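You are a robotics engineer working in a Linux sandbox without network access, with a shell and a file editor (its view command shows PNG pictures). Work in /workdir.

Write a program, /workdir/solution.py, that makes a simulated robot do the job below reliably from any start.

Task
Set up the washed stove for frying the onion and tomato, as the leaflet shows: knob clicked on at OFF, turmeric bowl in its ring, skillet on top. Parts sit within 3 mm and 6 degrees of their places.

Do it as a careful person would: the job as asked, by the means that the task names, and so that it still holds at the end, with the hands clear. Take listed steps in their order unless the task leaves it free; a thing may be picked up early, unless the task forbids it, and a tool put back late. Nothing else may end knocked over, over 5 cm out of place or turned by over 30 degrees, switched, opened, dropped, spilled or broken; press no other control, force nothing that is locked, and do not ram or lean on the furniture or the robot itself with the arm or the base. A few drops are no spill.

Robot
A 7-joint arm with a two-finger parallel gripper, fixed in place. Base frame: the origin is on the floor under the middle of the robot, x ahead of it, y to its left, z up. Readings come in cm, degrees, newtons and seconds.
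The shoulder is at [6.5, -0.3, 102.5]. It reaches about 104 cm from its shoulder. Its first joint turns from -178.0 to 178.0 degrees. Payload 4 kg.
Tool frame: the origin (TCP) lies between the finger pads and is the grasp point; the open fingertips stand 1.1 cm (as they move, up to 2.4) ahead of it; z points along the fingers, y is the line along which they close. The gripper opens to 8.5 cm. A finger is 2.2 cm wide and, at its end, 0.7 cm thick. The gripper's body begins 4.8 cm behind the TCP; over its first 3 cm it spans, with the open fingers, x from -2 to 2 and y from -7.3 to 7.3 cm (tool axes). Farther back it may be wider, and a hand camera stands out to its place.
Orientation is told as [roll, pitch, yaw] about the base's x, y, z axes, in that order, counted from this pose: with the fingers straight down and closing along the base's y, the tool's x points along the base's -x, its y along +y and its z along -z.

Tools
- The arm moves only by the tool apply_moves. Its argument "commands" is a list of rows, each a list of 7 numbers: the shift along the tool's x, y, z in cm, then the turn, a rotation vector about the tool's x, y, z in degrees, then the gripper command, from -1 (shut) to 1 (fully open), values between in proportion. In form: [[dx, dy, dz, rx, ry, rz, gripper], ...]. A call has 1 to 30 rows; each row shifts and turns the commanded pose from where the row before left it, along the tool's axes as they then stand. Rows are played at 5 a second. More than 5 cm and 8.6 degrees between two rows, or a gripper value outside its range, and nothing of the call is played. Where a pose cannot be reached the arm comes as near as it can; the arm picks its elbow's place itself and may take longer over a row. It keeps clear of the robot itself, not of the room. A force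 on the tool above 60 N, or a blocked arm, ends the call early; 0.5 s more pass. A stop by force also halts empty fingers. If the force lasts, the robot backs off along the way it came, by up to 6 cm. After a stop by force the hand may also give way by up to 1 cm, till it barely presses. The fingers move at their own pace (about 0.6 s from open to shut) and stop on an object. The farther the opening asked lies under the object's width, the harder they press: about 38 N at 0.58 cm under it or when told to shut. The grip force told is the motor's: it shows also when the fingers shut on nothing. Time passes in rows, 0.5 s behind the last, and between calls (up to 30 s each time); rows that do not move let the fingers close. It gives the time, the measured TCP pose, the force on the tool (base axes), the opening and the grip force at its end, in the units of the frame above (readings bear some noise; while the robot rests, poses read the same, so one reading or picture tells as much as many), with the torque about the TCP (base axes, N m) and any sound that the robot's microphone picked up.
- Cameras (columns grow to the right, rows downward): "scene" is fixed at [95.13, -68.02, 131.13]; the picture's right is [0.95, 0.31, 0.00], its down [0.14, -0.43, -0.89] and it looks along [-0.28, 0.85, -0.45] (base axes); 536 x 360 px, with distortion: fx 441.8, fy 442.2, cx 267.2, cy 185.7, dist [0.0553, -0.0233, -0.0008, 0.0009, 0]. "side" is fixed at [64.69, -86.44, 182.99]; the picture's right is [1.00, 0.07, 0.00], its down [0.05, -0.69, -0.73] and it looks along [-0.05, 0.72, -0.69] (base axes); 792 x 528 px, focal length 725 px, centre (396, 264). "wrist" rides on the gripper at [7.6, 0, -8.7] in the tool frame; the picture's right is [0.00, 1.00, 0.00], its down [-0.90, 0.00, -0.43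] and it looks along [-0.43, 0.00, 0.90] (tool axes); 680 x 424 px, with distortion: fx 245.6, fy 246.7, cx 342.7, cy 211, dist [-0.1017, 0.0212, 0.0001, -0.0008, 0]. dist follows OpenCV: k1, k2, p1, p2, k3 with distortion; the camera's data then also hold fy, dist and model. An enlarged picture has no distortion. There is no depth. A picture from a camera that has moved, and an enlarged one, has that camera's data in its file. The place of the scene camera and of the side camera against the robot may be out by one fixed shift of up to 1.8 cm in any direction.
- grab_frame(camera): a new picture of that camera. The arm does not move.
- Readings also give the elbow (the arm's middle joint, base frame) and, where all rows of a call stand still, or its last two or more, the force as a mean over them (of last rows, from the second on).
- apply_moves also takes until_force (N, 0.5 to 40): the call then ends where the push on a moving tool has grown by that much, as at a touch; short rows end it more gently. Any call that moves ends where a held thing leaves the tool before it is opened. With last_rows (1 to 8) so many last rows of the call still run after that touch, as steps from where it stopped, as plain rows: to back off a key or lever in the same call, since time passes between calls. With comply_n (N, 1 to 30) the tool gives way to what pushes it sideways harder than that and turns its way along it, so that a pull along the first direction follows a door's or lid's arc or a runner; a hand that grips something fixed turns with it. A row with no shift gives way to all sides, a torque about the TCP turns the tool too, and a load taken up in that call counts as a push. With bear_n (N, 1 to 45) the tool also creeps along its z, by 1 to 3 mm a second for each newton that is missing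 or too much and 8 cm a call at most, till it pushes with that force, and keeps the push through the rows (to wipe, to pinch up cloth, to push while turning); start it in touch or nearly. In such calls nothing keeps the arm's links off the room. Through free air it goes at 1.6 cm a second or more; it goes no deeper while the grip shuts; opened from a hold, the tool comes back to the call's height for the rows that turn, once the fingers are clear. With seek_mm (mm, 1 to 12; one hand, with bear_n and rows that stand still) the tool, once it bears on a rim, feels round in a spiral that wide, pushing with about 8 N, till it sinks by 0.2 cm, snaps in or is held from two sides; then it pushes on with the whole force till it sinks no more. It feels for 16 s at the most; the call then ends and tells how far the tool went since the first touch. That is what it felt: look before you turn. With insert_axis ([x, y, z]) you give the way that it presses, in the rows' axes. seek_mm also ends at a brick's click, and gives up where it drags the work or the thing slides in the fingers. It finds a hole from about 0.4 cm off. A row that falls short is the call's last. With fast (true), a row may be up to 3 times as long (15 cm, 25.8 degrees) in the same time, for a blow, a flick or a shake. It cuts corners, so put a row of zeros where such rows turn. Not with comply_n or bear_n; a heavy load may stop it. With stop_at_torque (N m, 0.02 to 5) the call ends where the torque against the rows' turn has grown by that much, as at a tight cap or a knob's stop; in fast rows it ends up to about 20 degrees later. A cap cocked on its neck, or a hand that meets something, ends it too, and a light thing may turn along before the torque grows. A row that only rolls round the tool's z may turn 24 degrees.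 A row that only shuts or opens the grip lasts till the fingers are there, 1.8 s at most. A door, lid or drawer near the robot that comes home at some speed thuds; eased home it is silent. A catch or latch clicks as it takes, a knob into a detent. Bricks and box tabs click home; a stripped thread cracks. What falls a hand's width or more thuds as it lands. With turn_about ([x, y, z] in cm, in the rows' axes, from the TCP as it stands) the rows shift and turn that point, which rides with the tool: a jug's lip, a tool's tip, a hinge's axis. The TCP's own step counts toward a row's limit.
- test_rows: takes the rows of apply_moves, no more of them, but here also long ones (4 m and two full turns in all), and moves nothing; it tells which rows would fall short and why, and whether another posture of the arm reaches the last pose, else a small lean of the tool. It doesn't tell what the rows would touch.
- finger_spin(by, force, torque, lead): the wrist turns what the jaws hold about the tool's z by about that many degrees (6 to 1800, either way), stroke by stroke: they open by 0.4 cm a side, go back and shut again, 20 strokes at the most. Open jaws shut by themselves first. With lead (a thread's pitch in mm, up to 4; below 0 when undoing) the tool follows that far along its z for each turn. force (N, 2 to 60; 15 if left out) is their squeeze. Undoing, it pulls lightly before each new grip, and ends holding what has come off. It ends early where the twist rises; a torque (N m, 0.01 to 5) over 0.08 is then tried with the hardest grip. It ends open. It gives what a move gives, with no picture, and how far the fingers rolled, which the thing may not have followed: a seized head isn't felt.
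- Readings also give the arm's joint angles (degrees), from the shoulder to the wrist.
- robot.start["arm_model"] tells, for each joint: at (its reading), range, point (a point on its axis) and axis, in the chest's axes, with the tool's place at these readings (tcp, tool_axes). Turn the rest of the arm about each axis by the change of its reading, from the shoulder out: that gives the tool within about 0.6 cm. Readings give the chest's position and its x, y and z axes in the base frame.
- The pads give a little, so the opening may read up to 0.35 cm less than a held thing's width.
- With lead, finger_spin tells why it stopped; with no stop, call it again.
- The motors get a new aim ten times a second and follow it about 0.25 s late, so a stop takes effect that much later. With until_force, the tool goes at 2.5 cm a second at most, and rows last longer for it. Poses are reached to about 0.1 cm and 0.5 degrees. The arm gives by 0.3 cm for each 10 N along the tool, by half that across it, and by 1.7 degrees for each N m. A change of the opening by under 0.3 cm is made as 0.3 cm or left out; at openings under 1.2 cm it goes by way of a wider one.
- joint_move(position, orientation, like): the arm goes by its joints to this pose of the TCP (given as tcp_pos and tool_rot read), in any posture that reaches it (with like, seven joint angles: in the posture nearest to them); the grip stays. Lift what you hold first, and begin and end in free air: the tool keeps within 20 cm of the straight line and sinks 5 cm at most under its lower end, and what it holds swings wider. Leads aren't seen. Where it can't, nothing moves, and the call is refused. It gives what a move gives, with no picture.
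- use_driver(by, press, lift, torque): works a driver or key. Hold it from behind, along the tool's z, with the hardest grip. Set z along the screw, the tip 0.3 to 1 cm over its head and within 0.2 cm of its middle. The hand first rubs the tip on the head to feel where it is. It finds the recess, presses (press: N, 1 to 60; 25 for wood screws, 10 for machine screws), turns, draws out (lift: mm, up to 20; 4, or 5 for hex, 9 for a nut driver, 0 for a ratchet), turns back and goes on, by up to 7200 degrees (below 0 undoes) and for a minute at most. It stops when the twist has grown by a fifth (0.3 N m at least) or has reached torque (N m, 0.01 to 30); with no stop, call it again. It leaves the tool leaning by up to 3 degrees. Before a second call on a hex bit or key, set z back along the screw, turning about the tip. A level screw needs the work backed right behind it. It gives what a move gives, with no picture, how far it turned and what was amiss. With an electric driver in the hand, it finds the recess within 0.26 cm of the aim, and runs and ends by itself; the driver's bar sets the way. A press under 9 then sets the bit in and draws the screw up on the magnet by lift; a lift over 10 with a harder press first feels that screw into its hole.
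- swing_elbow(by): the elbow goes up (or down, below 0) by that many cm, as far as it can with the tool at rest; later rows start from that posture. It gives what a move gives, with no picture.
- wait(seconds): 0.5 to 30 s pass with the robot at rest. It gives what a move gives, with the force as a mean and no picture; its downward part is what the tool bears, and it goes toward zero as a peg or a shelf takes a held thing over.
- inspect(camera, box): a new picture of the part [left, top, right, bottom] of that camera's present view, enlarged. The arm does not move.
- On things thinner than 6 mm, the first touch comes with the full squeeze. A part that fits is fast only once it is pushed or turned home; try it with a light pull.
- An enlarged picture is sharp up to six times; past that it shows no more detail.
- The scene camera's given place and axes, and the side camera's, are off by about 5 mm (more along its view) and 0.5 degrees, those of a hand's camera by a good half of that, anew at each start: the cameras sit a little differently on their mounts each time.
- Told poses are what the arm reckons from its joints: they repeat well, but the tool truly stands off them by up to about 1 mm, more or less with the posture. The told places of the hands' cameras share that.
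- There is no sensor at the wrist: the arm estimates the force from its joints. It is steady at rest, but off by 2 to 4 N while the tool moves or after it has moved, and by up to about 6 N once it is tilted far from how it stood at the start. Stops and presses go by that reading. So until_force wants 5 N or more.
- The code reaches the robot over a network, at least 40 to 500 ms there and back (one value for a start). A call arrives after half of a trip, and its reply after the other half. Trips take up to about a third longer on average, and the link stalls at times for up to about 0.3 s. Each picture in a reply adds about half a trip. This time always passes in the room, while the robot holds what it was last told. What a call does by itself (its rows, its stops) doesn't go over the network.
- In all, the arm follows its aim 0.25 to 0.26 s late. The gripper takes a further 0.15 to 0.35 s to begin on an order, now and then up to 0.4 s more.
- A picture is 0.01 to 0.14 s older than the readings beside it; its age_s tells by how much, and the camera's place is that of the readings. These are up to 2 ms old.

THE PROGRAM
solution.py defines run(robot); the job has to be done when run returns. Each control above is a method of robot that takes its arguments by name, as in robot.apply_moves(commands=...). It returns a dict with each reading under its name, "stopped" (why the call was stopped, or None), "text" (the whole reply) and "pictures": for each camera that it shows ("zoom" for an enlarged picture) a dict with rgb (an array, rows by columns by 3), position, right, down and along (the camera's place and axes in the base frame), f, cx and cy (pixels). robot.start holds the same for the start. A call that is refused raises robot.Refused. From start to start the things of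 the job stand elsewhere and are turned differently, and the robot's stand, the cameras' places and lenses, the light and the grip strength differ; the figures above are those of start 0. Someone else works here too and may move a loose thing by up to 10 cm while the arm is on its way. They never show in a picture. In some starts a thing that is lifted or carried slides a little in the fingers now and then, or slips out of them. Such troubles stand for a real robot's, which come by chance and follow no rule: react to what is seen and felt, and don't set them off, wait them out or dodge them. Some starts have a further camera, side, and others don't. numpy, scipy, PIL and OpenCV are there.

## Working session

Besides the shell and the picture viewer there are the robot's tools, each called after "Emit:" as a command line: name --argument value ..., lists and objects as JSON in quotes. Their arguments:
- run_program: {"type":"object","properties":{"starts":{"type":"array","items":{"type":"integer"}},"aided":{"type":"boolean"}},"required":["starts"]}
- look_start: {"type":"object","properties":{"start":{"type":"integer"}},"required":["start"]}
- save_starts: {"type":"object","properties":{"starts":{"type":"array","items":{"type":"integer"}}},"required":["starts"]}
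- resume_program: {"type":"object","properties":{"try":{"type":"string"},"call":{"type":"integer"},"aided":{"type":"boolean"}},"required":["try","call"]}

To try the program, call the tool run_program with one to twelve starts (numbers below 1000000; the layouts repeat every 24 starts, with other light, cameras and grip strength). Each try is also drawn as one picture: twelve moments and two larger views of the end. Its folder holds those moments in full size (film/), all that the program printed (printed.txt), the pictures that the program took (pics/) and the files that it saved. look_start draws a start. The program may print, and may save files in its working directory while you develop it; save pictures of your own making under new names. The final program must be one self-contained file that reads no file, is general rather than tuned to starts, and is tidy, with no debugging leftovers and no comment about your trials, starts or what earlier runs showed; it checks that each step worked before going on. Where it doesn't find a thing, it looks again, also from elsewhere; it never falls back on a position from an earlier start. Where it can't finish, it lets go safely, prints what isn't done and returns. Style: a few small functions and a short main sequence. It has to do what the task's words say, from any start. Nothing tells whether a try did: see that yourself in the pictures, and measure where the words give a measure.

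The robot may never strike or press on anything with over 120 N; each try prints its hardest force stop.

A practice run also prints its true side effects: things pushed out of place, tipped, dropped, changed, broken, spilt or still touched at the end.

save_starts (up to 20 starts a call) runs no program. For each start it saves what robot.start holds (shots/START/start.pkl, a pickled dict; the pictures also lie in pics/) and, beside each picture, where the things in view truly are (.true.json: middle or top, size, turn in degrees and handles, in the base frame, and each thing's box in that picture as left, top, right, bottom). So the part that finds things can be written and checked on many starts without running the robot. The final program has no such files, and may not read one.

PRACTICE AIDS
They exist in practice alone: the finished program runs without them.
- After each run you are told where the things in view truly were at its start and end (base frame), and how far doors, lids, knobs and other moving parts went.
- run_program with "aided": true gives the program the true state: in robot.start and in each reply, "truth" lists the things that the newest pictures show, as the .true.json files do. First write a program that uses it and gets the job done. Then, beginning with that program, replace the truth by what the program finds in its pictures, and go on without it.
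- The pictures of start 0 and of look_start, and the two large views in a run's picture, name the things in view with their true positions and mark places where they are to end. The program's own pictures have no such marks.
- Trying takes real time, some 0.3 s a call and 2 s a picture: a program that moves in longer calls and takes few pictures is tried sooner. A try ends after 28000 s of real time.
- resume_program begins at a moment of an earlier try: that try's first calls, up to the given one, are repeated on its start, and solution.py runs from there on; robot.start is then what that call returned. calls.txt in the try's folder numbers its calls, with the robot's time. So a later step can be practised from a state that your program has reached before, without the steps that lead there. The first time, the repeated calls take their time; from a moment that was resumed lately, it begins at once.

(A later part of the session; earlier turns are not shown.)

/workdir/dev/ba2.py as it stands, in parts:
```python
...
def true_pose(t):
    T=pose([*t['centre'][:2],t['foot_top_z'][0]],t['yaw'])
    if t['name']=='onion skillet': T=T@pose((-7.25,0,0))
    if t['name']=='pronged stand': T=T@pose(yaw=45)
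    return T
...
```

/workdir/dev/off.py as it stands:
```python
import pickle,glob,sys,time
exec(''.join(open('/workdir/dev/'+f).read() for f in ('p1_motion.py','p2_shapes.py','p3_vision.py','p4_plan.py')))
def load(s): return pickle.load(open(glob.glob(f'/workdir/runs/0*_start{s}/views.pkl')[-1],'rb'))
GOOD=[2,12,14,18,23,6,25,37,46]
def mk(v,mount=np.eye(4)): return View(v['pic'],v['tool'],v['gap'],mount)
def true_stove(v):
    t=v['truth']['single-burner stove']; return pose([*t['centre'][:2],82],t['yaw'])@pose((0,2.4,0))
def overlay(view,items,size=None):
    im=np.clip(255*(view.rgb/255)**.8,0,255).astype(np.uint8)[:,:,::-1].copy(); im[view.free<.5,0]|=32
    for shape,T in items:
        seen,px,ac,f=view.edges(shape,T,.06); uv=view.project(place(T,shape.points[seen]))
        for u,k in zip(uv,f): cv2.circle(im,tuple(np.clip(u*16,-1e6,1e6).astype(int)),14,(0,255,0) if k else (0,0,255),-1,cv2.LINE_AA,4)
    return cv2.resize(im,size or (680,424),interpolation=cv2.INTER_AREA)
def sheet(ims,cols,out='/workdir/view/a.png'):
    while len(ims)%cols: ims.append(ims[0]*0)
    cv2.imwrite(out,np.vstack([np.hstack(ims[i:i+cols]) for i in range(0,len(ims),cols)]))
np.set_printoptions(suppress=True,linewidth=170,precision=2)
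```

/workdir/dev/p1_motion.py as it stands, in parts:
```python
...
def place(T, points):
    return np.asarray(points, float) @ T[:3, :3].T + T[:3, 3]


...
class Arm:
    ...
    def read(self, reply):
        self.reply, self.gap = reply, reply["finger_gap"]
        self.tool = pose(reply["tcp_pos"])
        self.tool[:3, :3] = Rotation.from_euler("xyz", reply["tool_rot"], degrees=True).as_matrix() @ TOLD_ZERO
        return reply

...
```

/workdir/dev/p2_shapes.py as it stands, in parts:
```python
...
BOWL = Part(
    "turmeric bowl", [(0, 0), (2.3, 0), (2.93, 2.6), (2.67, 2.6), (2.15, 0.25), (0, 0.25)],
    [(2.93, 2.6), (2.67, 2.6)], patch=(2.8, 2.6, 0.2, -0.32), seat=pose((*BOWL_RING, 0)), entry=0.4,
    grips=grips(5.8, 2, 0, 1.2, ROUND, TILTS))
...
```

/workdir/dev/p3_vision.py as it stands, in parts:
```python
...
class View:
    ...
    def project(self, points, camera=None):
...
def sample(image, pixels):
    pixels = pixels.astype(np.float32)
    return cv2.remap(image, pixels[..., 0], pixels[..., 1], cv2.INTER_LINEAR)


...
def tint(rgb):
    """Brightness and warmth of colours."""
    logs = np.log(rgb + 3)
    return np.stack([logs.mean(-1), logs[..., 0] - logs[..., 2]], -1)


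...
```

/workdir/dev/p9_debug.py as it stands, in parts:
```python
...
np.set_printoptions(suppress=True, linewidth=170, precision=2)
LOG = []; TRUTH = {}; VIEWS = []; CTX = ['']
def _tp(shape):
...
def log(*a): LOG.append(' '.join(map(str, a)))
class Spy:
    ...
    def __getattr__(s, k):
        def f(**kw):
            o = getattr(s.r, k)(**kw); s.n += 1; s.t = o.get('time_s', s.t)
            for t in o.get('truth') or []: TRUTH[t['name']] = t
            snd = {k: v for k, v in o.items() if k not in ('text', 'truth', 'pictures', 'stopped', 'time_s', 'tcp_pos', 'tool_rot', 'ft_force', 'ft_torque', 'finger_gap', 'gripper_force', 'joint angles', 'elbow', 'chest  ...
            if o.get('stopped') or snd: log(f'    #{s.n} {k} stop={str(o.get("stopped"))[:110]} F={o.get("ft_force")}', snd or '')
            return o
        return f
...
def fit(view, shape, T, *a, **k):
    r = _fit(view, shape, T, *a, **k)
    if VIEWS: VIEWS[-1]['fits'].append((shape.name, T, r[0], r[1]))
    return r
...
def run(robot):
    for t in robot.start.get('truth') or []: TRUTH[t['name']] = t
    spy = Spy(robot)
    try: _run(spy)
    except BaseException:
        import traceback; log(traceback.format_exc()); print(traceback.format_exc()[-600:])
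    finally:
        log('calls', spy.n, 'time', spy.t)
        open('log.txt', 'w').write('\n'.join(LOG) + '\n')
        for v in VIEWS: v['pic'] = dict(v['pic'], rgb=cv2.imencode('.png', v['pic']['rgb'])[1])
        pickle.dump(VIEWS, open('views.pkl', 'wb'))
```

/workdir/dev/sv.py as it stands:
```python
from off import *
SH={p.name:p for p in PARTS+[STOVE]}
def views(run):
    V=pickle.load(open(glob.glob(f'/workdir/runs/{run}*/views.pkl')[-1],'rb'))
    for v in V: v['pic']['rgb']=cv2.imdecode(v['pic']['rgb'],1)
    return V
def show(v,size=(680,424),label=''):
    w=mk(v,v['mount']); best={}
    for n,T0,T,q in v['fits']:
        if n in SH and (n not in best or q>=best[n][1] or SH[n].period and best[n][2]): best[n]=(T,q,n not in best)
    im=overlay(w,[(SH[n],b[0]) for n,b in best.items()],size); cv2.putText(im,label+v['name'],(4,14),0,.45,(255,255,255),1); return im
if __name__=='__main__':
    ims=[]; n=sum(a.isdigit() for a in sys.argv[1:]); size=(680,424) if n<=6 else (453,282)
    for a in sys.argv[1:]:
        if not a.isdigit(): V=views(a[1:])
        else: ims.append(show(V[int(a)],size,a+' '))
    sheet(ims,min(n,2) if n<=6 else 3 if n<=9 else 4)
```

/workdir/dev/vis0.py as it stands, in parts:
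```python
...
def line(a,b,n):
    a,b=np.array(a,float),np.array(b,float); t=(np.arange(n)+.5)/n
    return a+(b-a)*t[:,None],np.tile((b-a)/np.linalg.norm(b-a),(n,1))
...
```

```bash
cd /workdir; cat runs/014_start4/log.txt | cut -c1-200 | head -90
```

```text
    #2 grab_frame stop=None F=None {'taken': ''}
    #3 apply_moves stop=None F=[3.8, 0.4, -0.2] {"joints allow a turn about the tool's z of": [250.0, -200.0]}
    #4 inspect stop=None F=None {'1.83 times; it has an f, cx and cy of its own': ''}
    #5 apply_moves stop=None F=[3.0, 0.8, -0.9] {"joints allow a turn about the tool's z of": [290.0, -80.0]}
    #6 inspect stop=None F=None {'1.36 times; it has an f, cx and cy of its own': ''}
    #7 apply_moves stop=None F=[1.6, 2.5, -0.3] {"joints allow a turn about the tool's z of": [120.0, -280.0]}
    #8 inspect stop=None F=None {'1.52 times; it has an f, cx and cy of its own': ''}
    #9 apply_moves stop=None F=[2.4, 1.5, -2.8] {"joints allow a turn about the tool's z of": [290.0, -210.0]}
    #10 inspect stop=None F=None {'1.67 times; it has an f, cx and cy of its own': ''}
    #11 apply_moves stop=None F=[1.1, 0.6, -3.4] {"joints allow a turn about the tool's z of": [290.0, -220.0]}
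    #12 apply_moves stop=None F=[2.3, 2.8, 0.3] {"joints allow a turn about the tool's z of": [30.0, -330.0]}
    #13 inspect stop=None F=None {'1.25 times; it has an f, cx and cy of its own': ''}
    #14 inspect stop=None F=None {'1.83 times; it has an f, cx and cy of its own': ''}
stove True err [ 0.1  -0.04  0.11] yaw -0.4 truetilt 0 mount [ 0.03  0.   -0.86 -0.37  0.11  0.03]
    #15 apply_moves stop=None F=[2.9, 0.5, -1.9] {"joints allow a turn about the tool's z of": [40.0, -10.0]}
    #16 inspect stop=None F=None {'1.14 times; it has an f, cx and cy of its own': ''}
  #16 survey v7 ['stan', 'ring', 'bowl!32.5', 'knob', 'spre']
    #17 apply_moves stop=None F=[2.3, 1.4, -2.2] {"joints allow a turn about the tool's z of": [60.0, -280.0]}
    #18 inspect stop=None F=None {'1.14 times; it has an f, cx and cy of its own': ''}
  #18 survey v8 ['ring']
    #19 apply_moves stop=None F=[2.5, -0.5, -2.5] {"joints allow a turn about the tool's z of": [100.0, -280.0]}
    #20 inspect stop=None F=None {'1.14 times; it has an f, cx and cy of its own': ''}
  #20 survey v9 ['stan', 'ring', 'ring', 'head', 'bowl', 'spre']
    #21 apply_moves stop=None F=[2.4, 0.6, -2.6] {"joints allow a turn about the tool's z of": [80.0, -270.0]}
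    #22 inspect stop=None F=None {'1.14 times; it has an f, cx and cy of its own': ''}
  #22 survey v10 ['ring', 'bowl']
DRIP RING t=56 None
    #23 apply_moves stop=None F=[3.3, 0.8, -3.3] {"joints allow a turn about the tool's z of": [80.0, -260.0]}
    #24 inspect stop=None F=None {'1.14 times; it has an f, cx and cy of its own': ''}
  #24 survey v11 ['ring', 'bowl']
DRIP RING t=60 None
    #25 apply_moves stop=None F=[-0.6, 1.4, -2.7] {"joints allow a turn about the tool's z of": [80.0, -260.0]}
    #26 inspect stop=None F=None {'1.14 times; it has an f, cx and cy of its own': ''}
  #26 survey v12 ['ring', 'bowl']
DRIP RING t=62 None
    #27 apply_moves stop=None F=[1.3, -0.2, -2.6] {"joints allow a turn about the tool's z of": [70.0, -280.0]}
    #28 inspect stop=None F=None {'1.14 times; it has an f, cx and cy of its own': ''}
  #28 survey v13 ['ring', 'bowl']
DRIP RING t=66 final=True twist 5>-4 tilt 32
    #29 apply_moves stop=None F=[2.6, 2.1, -1.1] {"joints allow a turn about the tool's z of": [20.0, -340.0]}
    #30 inspect stop=None F=None {'1.86 times; it has an f, cx and cy of its own': ''}
    #31 apply_moves stop=None F=[3.2, 4.0, -0.9] {"joints allow a turn about the tool's z of": [20.0, -340.0]}
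    #32 apply_moves stop=None F=[3.3, 3.4, -0.9] {"joints allow a turn about the tool's z of": [20.0, -340.0]}
    #33 apply_moves stop=None F=[2.1, 2.9, -0.7] {"joints allow a turn about the tool's z of": [20.0, -340.0]}
    #34 apply_moves stop=None F=[1.3, 1.8, -0.8] {"joints allow a turn about the tool's z of": [20.0, -340.0]}
  #34 pick True v14 q=0.84/1 gap 0.35 err [0.1  0.22 0.12] yaw 0.0 truetilt 1 vs plan [ 0.    0.01 -0.02 -0.06  0.31  0.07]
    #35 apply_moves stop=None F=[1.5, 3.9, -2.0] {"joints allow a turn about the tool's z of": [20.0, -340.0]}
    #36 apply_moves stop=None F=[2.0, 3.2, -4.5] {"joints allow a turn about the tool's z of": [20.0, -350.0]}
  #36 carry True gap 0.35
    #37 inspect stop=None F=None {'1.63 times; it has an f, cx and cy of its own': ''}
  #37 hand ('v15 q=0.85/4', array([-0.2 , -0.12,  0.15, -0.53, -1.02, -0.  ]), 'err [-0.02  0.07  0.3 ] yaw 0.0 truetilt 1')
    #38 apply_moves stop=None F=[3.1, 3.2, -4.0] {"joints allow a turn about the tool's z of": [20.0, -350.0]}
    #39 apply_moves stop=None F=[2.6, 2.1, -3.3] {"joints allow a turn about the tool's z of": [20.0, -350.0]}
    #40 apply_moves stop=None F=[3.4, 2.7, -3.0] {"joints allow a turn about the tool's z of": [20.0, -350.0]}
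    #41 inspect stop=None F=None {'1.65 times; it has an f, cx and cy of its own': ''}
  #41 hand ('v16 q=0.88/1', array([-0.  ,  0.03, -0.05, -0.09,  0.07,  0.  ]), 'err [-0.05  0.12  0.05] yaw 0.0 truetilt 0')
    #42 apply_moves stop=None F=[2.5, 2.8, -1.2] {"joints allow a turn about the tool's z of": [20.0, -350.0]}
    #43 apply_moves stop=None F=[3.1, 2.0, -1.1] {"joints allow a turn about the tool's z of": [20.0, -350.0]}
    #44 apply_moves stop=None F=[3.0, 2.0, -1.1] {"joints allow a turn about the tool's z of": [20.0, -350.0]}
    #45 apply_moves stop=None F=[1.5, 3.3, 0.8] {"joints allow a turn about the tool's z of": [20.0, -350.0]}
  #45 put True [ 0.01 -0.02  0.35 -0.44  0.14 -0.21] F [1.5, 3.3, 0.8]
    #46 apply_moves stop=None F=[2.4, 2.8, -0.9] {"joints allow a turn about the tool's z of": [20.0, -350.0]}
    #47 apply_moves stop=None F=[2.8, 0.6, -1.7] {"joints allow a turn about the tool's z of": [20.0, -350.0]}
    #48 apply_moves stop=None F=[2.5, 2.0, -2.1] {"joints allow a turn about the tool's z of": [20.0, -340.0]}
    #49 apply_moves stop=None F=[4.5, 1.0, -1.7] {"joints allow a turn about the tool's z of": [300.0, -300.0]}
    #50 inspect stop=None F=None {'3.06 times; it has an f, cx and cy of its own': ''}
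  #50 seated True v17 q=0.95/1 [-0.05 -0.09  0.1  -0.55  0.14  0.  ] | true [0.17 0.08 0.  ] err [-0.18 -0.01  0.2 ] yaw 0.0 truetilt 0
    #51 apply_moves stop=None F=[2.9, -0.6, -0.8] {"joints allow a turn about the tool's z of": [80.0, 0.0]}
    #52 inspect stop=None F=None {'1.14 times; it has an f, cx and cy of its own': ''}
  #52 survey v18 ['stan', 'ring', 'head', 'bowl', 'spre']
BURNER HEAD t=113 final=True twist -28>2 tilt 0
    #53 apply_moves stop=None F=[4.6, 1.9, -1.0] {"joints allow a turn about the tool's z of": [30.0, -360.0]}
    #54 inspect stop=None F=None {'3.39 times; it has an f, cx and cy of its own': ''}
    #55 apply_moves stop=None F=[3.9, 0.5, -0.6] {"joints allow a turn about the tool's z of": [30.0, -360.0]}
    #56 apply_moves stop=None F=[3.6, 0.6, -0.7] {"joints allow a turn about the tool's z of": [30.0, -360.0]}
    #57 apply_moves stop=None F=[3.2, 0.3, -0.5] {"joints allow a turn about the tool's z of": [30.0, -360.0]}
    #58 apply_moves stop=None F=[3.3, 1.2, 0.1] {"joints allow a turn about the tool's z of": [30.0, -360.0]}
    #59 apply_moves stop=None F=[2.8, 1.6, 0.2] {"joints allow a turn about the tool's z of": [30.0, -360.0]}
  #59 pick True v19 q=0.98/1 gap 5.61 err [0.06 0.12 0.11] yaw 0.0 truetilt 0 vs plan [0.03 0.01 0.02 0.22 0.06 0.2 ]
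    #60 apply_moves stop=None F=[1.8, 1.9, -2.1] {"joints allow a turn about the tool's z of": [30.0, -360.0]}
    #61 apply_moves stop=None F=[2.5, 2.5, -1.9] {"joints allow a turn about the tool's z of": [10.0, -330.0]}
  #61 carry True gap 5.61
    #62 inspect stop=None F=None {'3.07 times; it has an f, cx and cy of its own': ''}
  #62 hand ('v20 q=0.95/1', array([ 0.02, -0.03, -0.03,  0.28,  0.06,  0.  ]), 'err [-0.02  0.1   0.12] yaw 0.0 truetilt 1')
    #63 apply_moves stop=None F=[1.8, 2.3, -1.6] {"joints allow a turn about the tool's z of": [10.0, -340.0]}
    #64 apply_moves stop=None F=[1.0, 2.2, -1.8] {"joints allow a turn about the tool's z of": [10.0, -340.0]}
    #65 inspect stop=None F=None {'3.07 times; it has an f, cx and cy of its own': ''}
  #65 hand ('v21 q=0.93/1', array([-0.02,  0.03,  0.09,  0.05,  0.14,  0.  ]), 'err [0.02 0.04 0.12] yaw 0.0 truetilt 0')
    #66 apply_moves stop=None F=[0.8, 1.9, -1.4] {"joints allow a turn about the tool's z of": [20.0, -330.0]}
    #67 apply_moves stop=stopped in row 11: the force on the tool changed by as much as was asked; the commanded pose now lies on the r F=[1.1, 1.5, -0.2] {"joints allow a turn about the tool's z of":
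```

```bash
cd /workdir/dev; python3 - <<'E'
s=open('p9_debug.py').read()
i=s.index("            snd = {"); j=s.index("            return o")
s=s[:i]+'''            snd = [o['text'][max(0, o['text'].index(w) - 25):][:60] for w in ('click', 'thud', 'crack') if w in o['text']]
            st = str(o.get('stopped') or '').replace('stopped in ', '').replace('the force on the tool changed by as much as was asked', 'touch').split(';')[0]
            if st or snd: log(f'    #{s.n} {st[:90]} F={o.get("ft_force")}', snd or '')
            if 'joint angles' in o:
                j = np.array(o['joint angles'])
                if (abs(j) > [168, 120, 165, 141, 165, 113, 165]).any(): log(f'    #{s.n} JOINTS', j)
                JOINTS.append((s.n, j))
'''+s[j:]
s=s.replace("LOG = [];","LOG = []; JOINTS = [];").replace("        pickle.dump(VIEWS","        pickle.dump(JOINTS, open('joints.pkl', 'wb'))\n        pickle.dump(VIEWS")
open('p9_debug.py','w').write(s)
E
cd /workdir; F='grep -v "stop=None"'; grep -v "stop=None" runs/014_start4/log.txt | sed -e 's/stop=stopped in//; s/: the force on the tool changed.* F=/ touch F=/; s/{"joints.*//; s/array//g' | cut -c1-190 | sed -n 22,62p; echo; grep -v "stop=None" runs/014_start0/log.txt | sed -e 's/stop=stopped in//; s/: the force on the tool changed.* F=/ touch F=/; s/{"joints.*//; s/array//g' | cut -c1-190 | tail -n 50 | head -32
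```

```text
  #61 carry True gap 5.61
  #62 hand ('v20 q=0.95/1', ([ 0.02, -0.03, -0.03,  0.28,  0.06,  0.  ]), 'err [-0.02  0.1   0.12] yaw 0.0 truetilt 1')
  #65 hand ('v21 q=0.93/1', ([-0.02,  0.03,  0.09,  0.05,  0.14,  0.  ]), 'err [0.02 0.04 0.12] yaw 0.0 truetilt 0')
    #67 apply_moves  row 11 touch F=[1.1, 1.5, -0.2] 
  #68 put True [ 0.01  0.05  1.88 -0.02  0.05 -0.01] F [0.6, 1.4, -0.3]
  #73 seated True v22 q=0.91/1 [-0.09 -0.11  0.11 -0.45  0.11 -0.  ] | true [0.1  0.01 0.  ] err [-0.11  0.01  0.22] yaw 0.0 truetilt 0
  #76 survey v23 ['stan', 'ring', 'knob!0.7', 'spre']
FLAME RING t=162 final=True twist -0>2 tilt 0
  #82 pick True v24 q=0.96/1 gap 5.81 err [0.06 0.1  0.13] yaw 0.0 truetilt 0 vs plan [ 0.03  0.    0.02 -0.12 -0.27  0.  ]
  #84 carry True gap 5.81
  #85 hand ('v25 q=0.90/1', ([ 0.05,  0.  ,  0.  , -0.  , -0.03,  0.  ]), 'err [0.07 0.03 0.12] yaw 0.0 truetilt 0')
  #89 hand ('v26 q=0.91/1', ([-0.  ,  0.02,  0.02,  0.04, -0.02, -0.  ]), 'err [0.08 0.08 0.2 ] yaw 0.0 truetilt 1')
    #93 apply_moves  row 13 touch F=[3.1, 2.9, 0.4] 
  #94 put True [ 0.02  0.01  0.07 -0.12  0.02  0.29] F [3.1, 2.9, -0.1]
  #99 seated True v27 q=0.95/1 [-0.05 -0.17  0.16 -0.29  0.16  0.  ] | true [ 0.03 -0.07  0.  ] err [-0.04 -0.06  0.27] yaw 0.0 truetilt 0
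  #102 survey v28 ['stan', 'knob', 'spre']
FLAME SPREADER t=212 final=True twist 7>2 tilt 0
  #109 pick True v29 q=1.00/1 gap 2.97 err [0.01 0.04 0.15] yaw 0.0 truetilt 1 vs plan [-0.05 -0.02  0.03 -0.07 -0.11 -0.1 ]
  #111 carry True gap 2.97
  #112 hand ('v30 q=0.97/1', ([ 0.09, -0.02,  0.02, -0.38, -0.31, -0.  ]), 'err [0.06 0.03 0.14] yaw 0.0 truetilt 1')
  #114 hand ('v31 q=0.86/1', ([-0.03,  0.07,  0.02, -0.04, -0.04, -0.  ]), 'err [0.01 0.09 0.22] yaw 0.0 truetilt 1')
    #118 apply_moves  row 12 touch F=[2.0, 0.5, -1.2] 
  #119 put True [-0.01  0.03  0.03  0.07 -0.25 -0.11] F [2.1, 0.7, -1.7]
  #124 seated True v32 q=0.98/1 [ 0.02 -0.1   0.08  0.17 -0.01  0.  ] | true [ 0.03 -0.07 -0.05] err [ 0.06 -0.06  0.24] yaw 0.0 truetilt 0
  #127 survey v33 ['stan', 'knob']
PRONGED STAND t=259 final=True twist 47>-31 tilt 0
  #134 pick True v34 q=0.92/1 gap 0.40 err [0.06 0.19 0.14] yaw 0.6 truetilt 0 vs plan [-0.07 -0.03  0.01 -0.04 -0.16 -0.22]
  #136 carry True gap 0.40
  #137 hand ('v35 q=0.81/1', ([ 0.14,  0.08, -0.01, -0.23, -0.22, -0.13]), 'err [0.13 0.06 0.12] yaw 0.5 truetilt 0')
  #139 hand ('v36 q=0.81/1', ([ 0.01, -0.02, -0.  ,  0.05, -0.07,  0.03]), 'err [ 0.18 -0.02  0.13] yaw 0.5 truetilt 0')
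  #142 put True [-0.06  0.02  0.06 -0.25 -0.02 -0.09] F [3.2, 1.3, 4.6]
  #148 seated False v37 q=0.83/1 [-0.24 -0.03  0.17  0.06  0.26 -0.38] | true [-0.03  0.03  0.  ] err [-0.12 -0.1   0.28] yaw 0.2 truetilt 0
  #150 survey v38 ['stan']
PRONGED STAND t=305 final=True twist -32>-31 tilt 0
  #156 pick True v39 q=0.88/1 gap 0.40 err [0.18 0.04 0.14] yaw -0.7 truetilt 0 vs plan [ 0.02  0.03 -0.02 -0.23  0.06  0.25]
  #158 carry True gap 0.40
  #159 hand ('v40 q=0.81/1', ([-0.04, -0.02, -0.04, -0.12,  0.06,  0.29]), 'err [ 0.13 -0.    0.25] yaw -0.4 truetilt 1')
  #163 hand ('v41 q=0.81/1', ([ 0.  ,  0.03, -0.05, -0.01,  0.06, -0.01]), 'err [0.16 0.05 0.21] yaw -0.4 truetilt 1')
  #167 put True [-0.02 -0.01  0.    0.24  0.26  0.02] F [2.5, -0.3, 1.7]
  #173 seated False v42 q=0.84/1 [-0.23 -0.11  0.16  0.05  0.27 -0.18] | true [-0.03 -0.07  0.  ] err [-0.11 -0.08  0.27] yaw -0.6 truetilt 0
  #175 survey v43 ['stan']

BURNER HEAD t=105 final=True twist -50>-1 tilt 0
  #60 pick True v18 q=0.96/1 gap 5.61 err [-0.03  0.08  0.05] yaw 0.0 truetilt 0 vs plan [-0.02  0.01 -0.01 -0.06 -0.16  0.  ]
  #62 carry True gap 5.61
  #63 hand ('v19 q=0.95/1', ([ 0.06,  0.03,  0.01, -0.23,  0.1 , -0.  ]), 'err [0.   0.04 0.02] yaw 0.0 truetilt 0')
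  #66 hand ('v20 q=0.94/1', ([-0.  , -0.01,  0.01, -0.14, -0.02, -0.  ]), 'err [-0.    0.03  0.08] yaw 0.0 truetilt 0')
    #70 apply_moves  row 21 touch F=[-0.6, -1.3, 1.4] 
  #71 put True [ 0.02 -0.03  0.11  0.18  0.05  0.04] F [-0.8, -1.1, 1.2]
  #76 seated True v21 q=0.93/1 [ 0.02 -0.    0.16 -0.33 -0.    0.  ] | true [-0.07  0.07  0.  ] err [-0.01  0.01  0.09] yaw 0.0 truetilt 0
  #79 survey v22 ['stan', 'ring', 'knob!0.6', 'spre']
FLAME RING t=152 final=True twist -3>-1 tilt 0
  #86 pick True v23 q=0.94/1 gap 5.78 err [0.03 0.05 0.02] yaw 0.0 truetilt 0 vs plan [-0.02 -0.03  0.    0.15  0.08  0.3 ]
  #88 carry True gap 5.78
  #89 hand ('v24 q=0.93/1', ([-0.03, -0.01, -0.04, -0.01, -0.14,  0.  ]), 'err [0.01 0.05 0.05] yaw 0.0 truetilt 0')
  #93 hand ('v25 q=0.91/1', ([-0.01, -0.  ,  0.01, -0.06,  0.04, -0.  ]), 'err [-0.01 -0.02  0.04] yaw 0.0 truetilt 0')
  #98 put True [-0.03  0.05  0.08  0.21  0.04  0.14] F [0.0, -0.1, 4.8]
  #104 seated True v26 q=0.95/1 [-0.    0.01  0.08 -0.31  0.07  0.  ] | true [-0.14  0.15  0.  ] err [-0.02 -0.06  0.01] yaw 0.0 truetilt 0
  #108 survey v27 ['stan', 'knob', 'spre']
FLAME SPREADER t=202 final=True twist -4>-1 tilt 0
  #115 pick True v28 q=0.95/1 gap 3.00 err [ 0.05  0.03 -0.03] yaw 0.0 truetilt 0 vs plan [ 0.01  0.01 -0.04  0.11  0.24 -0.  ]
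  #117 carry True gap 3.00
  #118 hand ('v29 q=0.94/1', ([-0.07, -0.07, -0.01,  0.15,  0.13, -0.  ]), 'err [ 0.04 -0.02  0.02] yaw 0.0 truetilt 0')
  #121 hand ('v30 q=0.97/1', ([-0.01,  0.01, -0.03,  0.22,  0.21,  0.  ]), 'err [-0.04 -0.05 -0.03] yaw 0.0 truetilt 0')
    #125 apply_moves  row 12 touch F=[0.0, -0.4, 2.4] 
  #126 put True [-0.02  0.06  0.01 -0.26 -0.19  0.05] F [0.1, -0.2, 2.2]
  #131 seated True v31 q=0.98/1 [-0.    0.09 -0.    0.1  -0.01  0.  ] | true [-0.14  0.15 -0.05] err [ 0.04 -0.   -0.02] yaw 0.0 truetilt 0
  #134 survey v32 ['stan', 'knob']
PRONGED STAND t=245 final=True twist 35>-28 tilt 0
  #149 pick False v33 q=0.88/1 gap 1.95 err [-0.    0.12  0.04] yaw 0.2 truetilt 0 vs plan False
  #151 survey v34 ['stan', 'knob']
PRONGED STAND t=268 final=True twist 35>-28 tilt 0
  #166 pick False v35 q=0.88/1 gap 1.95 err [-0.01  0.15  0.04] yaw 0.2 truetilt 0 vs plan False
  #168 survey v36 ['stan', 'knob']
```

```bash
cd /workdir; sed -n '/#134 survey/,/#149 pick/p' runs/014_start0/log.txt | cut -c1-130; sed -n 135,149p runs/014_start0/calls.txt; cd dev; python3 sv.py r014_start0 33 35 r014_start4 35 37
```

```text
  #134 survey v32 ['stan', 'knob']
PRONGED STAND t=245 final=True twist 35>-28 tilt 0
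    #135 apply_moves stop=None F=[-1.6, 0.1, -0.1] {'out of reach, approached as far as the arm can': 'row 9 (row 9: joint 7 at it
    #137 inspect stop=None F=None {'2.41 times; it has an f, cx and cy of its own': ''}
    #138 apply_moves stop=None F=[0.3, 1.3, 0.3] {'out of reach, approached as far as the arm can': 'row 2 (row 2: joint 7 at its 
    #140 apply_moves stop=None F=[-0.7, 0.3, 0.6] {'out of reach, approached as far as the arm can': 'row 2 (row 2: joint 7 at its
    #142 apply_moves stop=None F=[-0.2, 0.6, 1.0] {'out of reach, approached as far as the arm can': 'row 2 (row 2: joint 7 at its
    #144 apply_moves stop=None F=[-1.3, -0.2, 0.4] {'out of reach, approached as far as the arm can': 'row 3 (row 3: joint 7 at it
    #145 apply_moves stop=None F=[-2.0, 0.9, 0.3] {'out of reach, approached as far as the arm can': 'row 2 (row 2: joint 7 at its
    #147 apply_moves stop=None F=[-2.0, 0.9, 0.2] {"joints allow a turn about the tool's z of": [350.0, 0.0]}
    #148 apply_moves stop=None F=[-0.6, 0.2, -1.2] {'out of reach, approached as far as the arm can': 'row 3 (row 3: joint 7 at it
  #149 pick False v33 q=0.88/1 gap 1.95 err [-0.    0.12  0.04] yaw 0.2 truetilt 0 vs plan False
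135 249.5 s apply_moves
136 250.7 s wait
137 250.9 s inspect
138 252.2 s apply_moves
139 253.4 s wait
140 254.6 s apply_moves
141 255.8 s wait
142 256.9 s apply_moves
143 258.2 s wait
144 259.5 s apply_moves
145 260.6 s apply_moves
146 261.8 s wait
147 262.9 s apply_moves
148 264.2 s apply_moves
149 265.5 s wait
```

View /workdir/view/a.png

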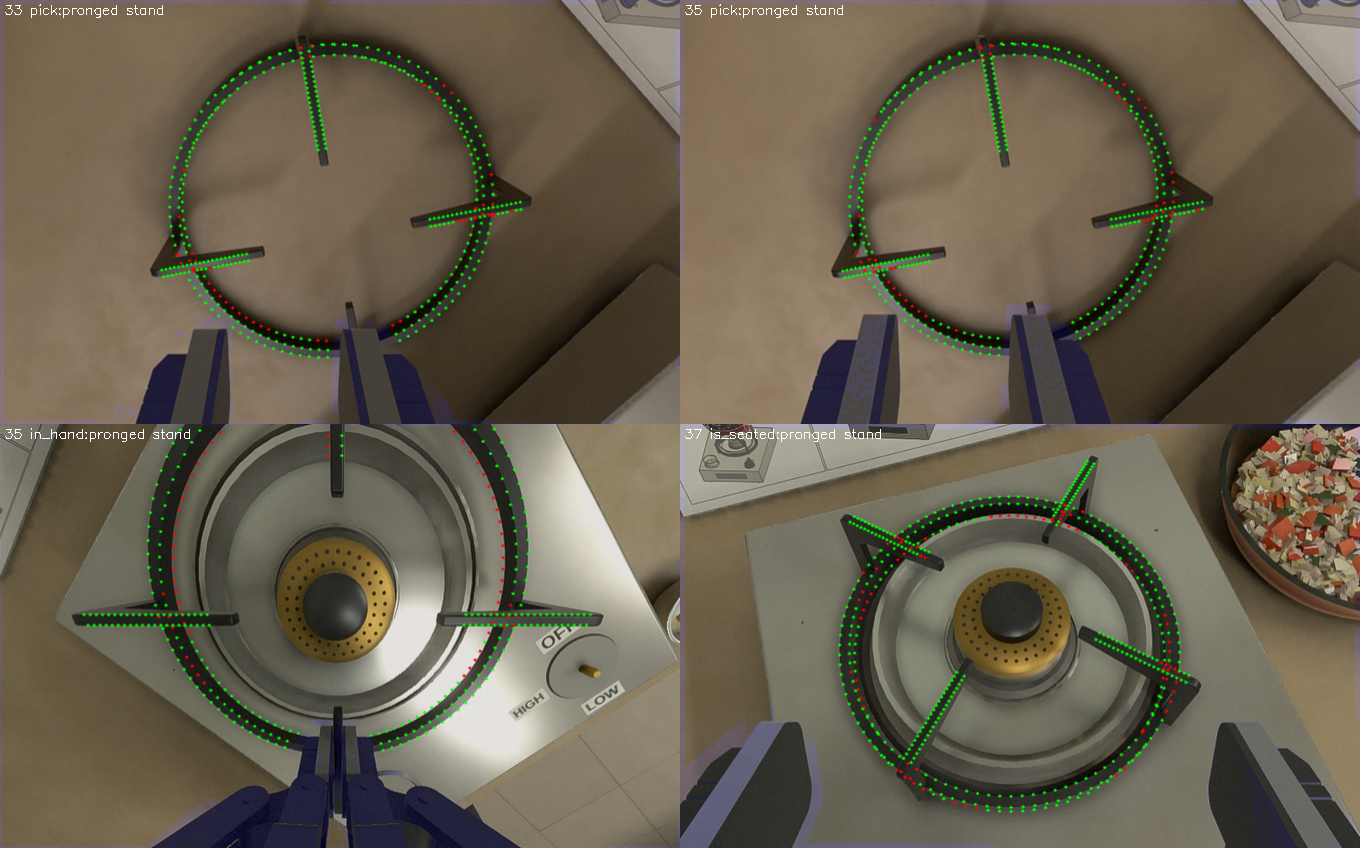

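```bash
cd /workdir/dev; cat > s4.py <<'E'
from ba2 import *
C=pickle.load(open('cal.pkl','rb')); ims=[]
for s in GOOD[:8]:
    v=[v for v in load(s) if v['name']=='turmeric bowl'][0]; w=mk(v,C[s][0]); T=fit(w,BOWL,true_pose(v['truth']['turmeric bowl']),(.3,.3,0,0,0,0))[0]
    x,y=np.meshgrid(np.linspace(-3,3,300),np.linspace(3,-3,300)); im=sample(w.rgb,w.project(place(T,np.stack([x,y,0*x+.3],-1))))
    t=tint(im); m=((t[...,1]>1.0)&(np.hypot(x,y)<2.1)).astype(np.uint8); m=cv2.morphologyEx(m,cv2.MORPH_OPEN,np.ones((15,15)))
    print(s,x[m>0].mean().round(2),y[m>0].mean().round(2),np.sqrt(m.sum()*.0004/np.pi).round(2))
    im=im[:,:,::-1].astype(np.uint8).copy()
    for k in range(0,301,50): cv2.line(im,(k,0),(k,300),(255,0,0),1); cv2.line(im,(0,k),(300,k),(255,0,0),1)
    ims.append(im)
sheet(ims,4)
E
python3 s4.py
```

```text
2 -0.82 0.31 1.29
12 -0.8 0.36 1.28
14 -0.81 0.35 1.28
18 -0.8 0.35 1.29
23 -0.8 0.35 1.28
6 -0.79 0.37 1.29
25 -0.8 0.36 1.29
37 -0.81 0.34 1.28
```

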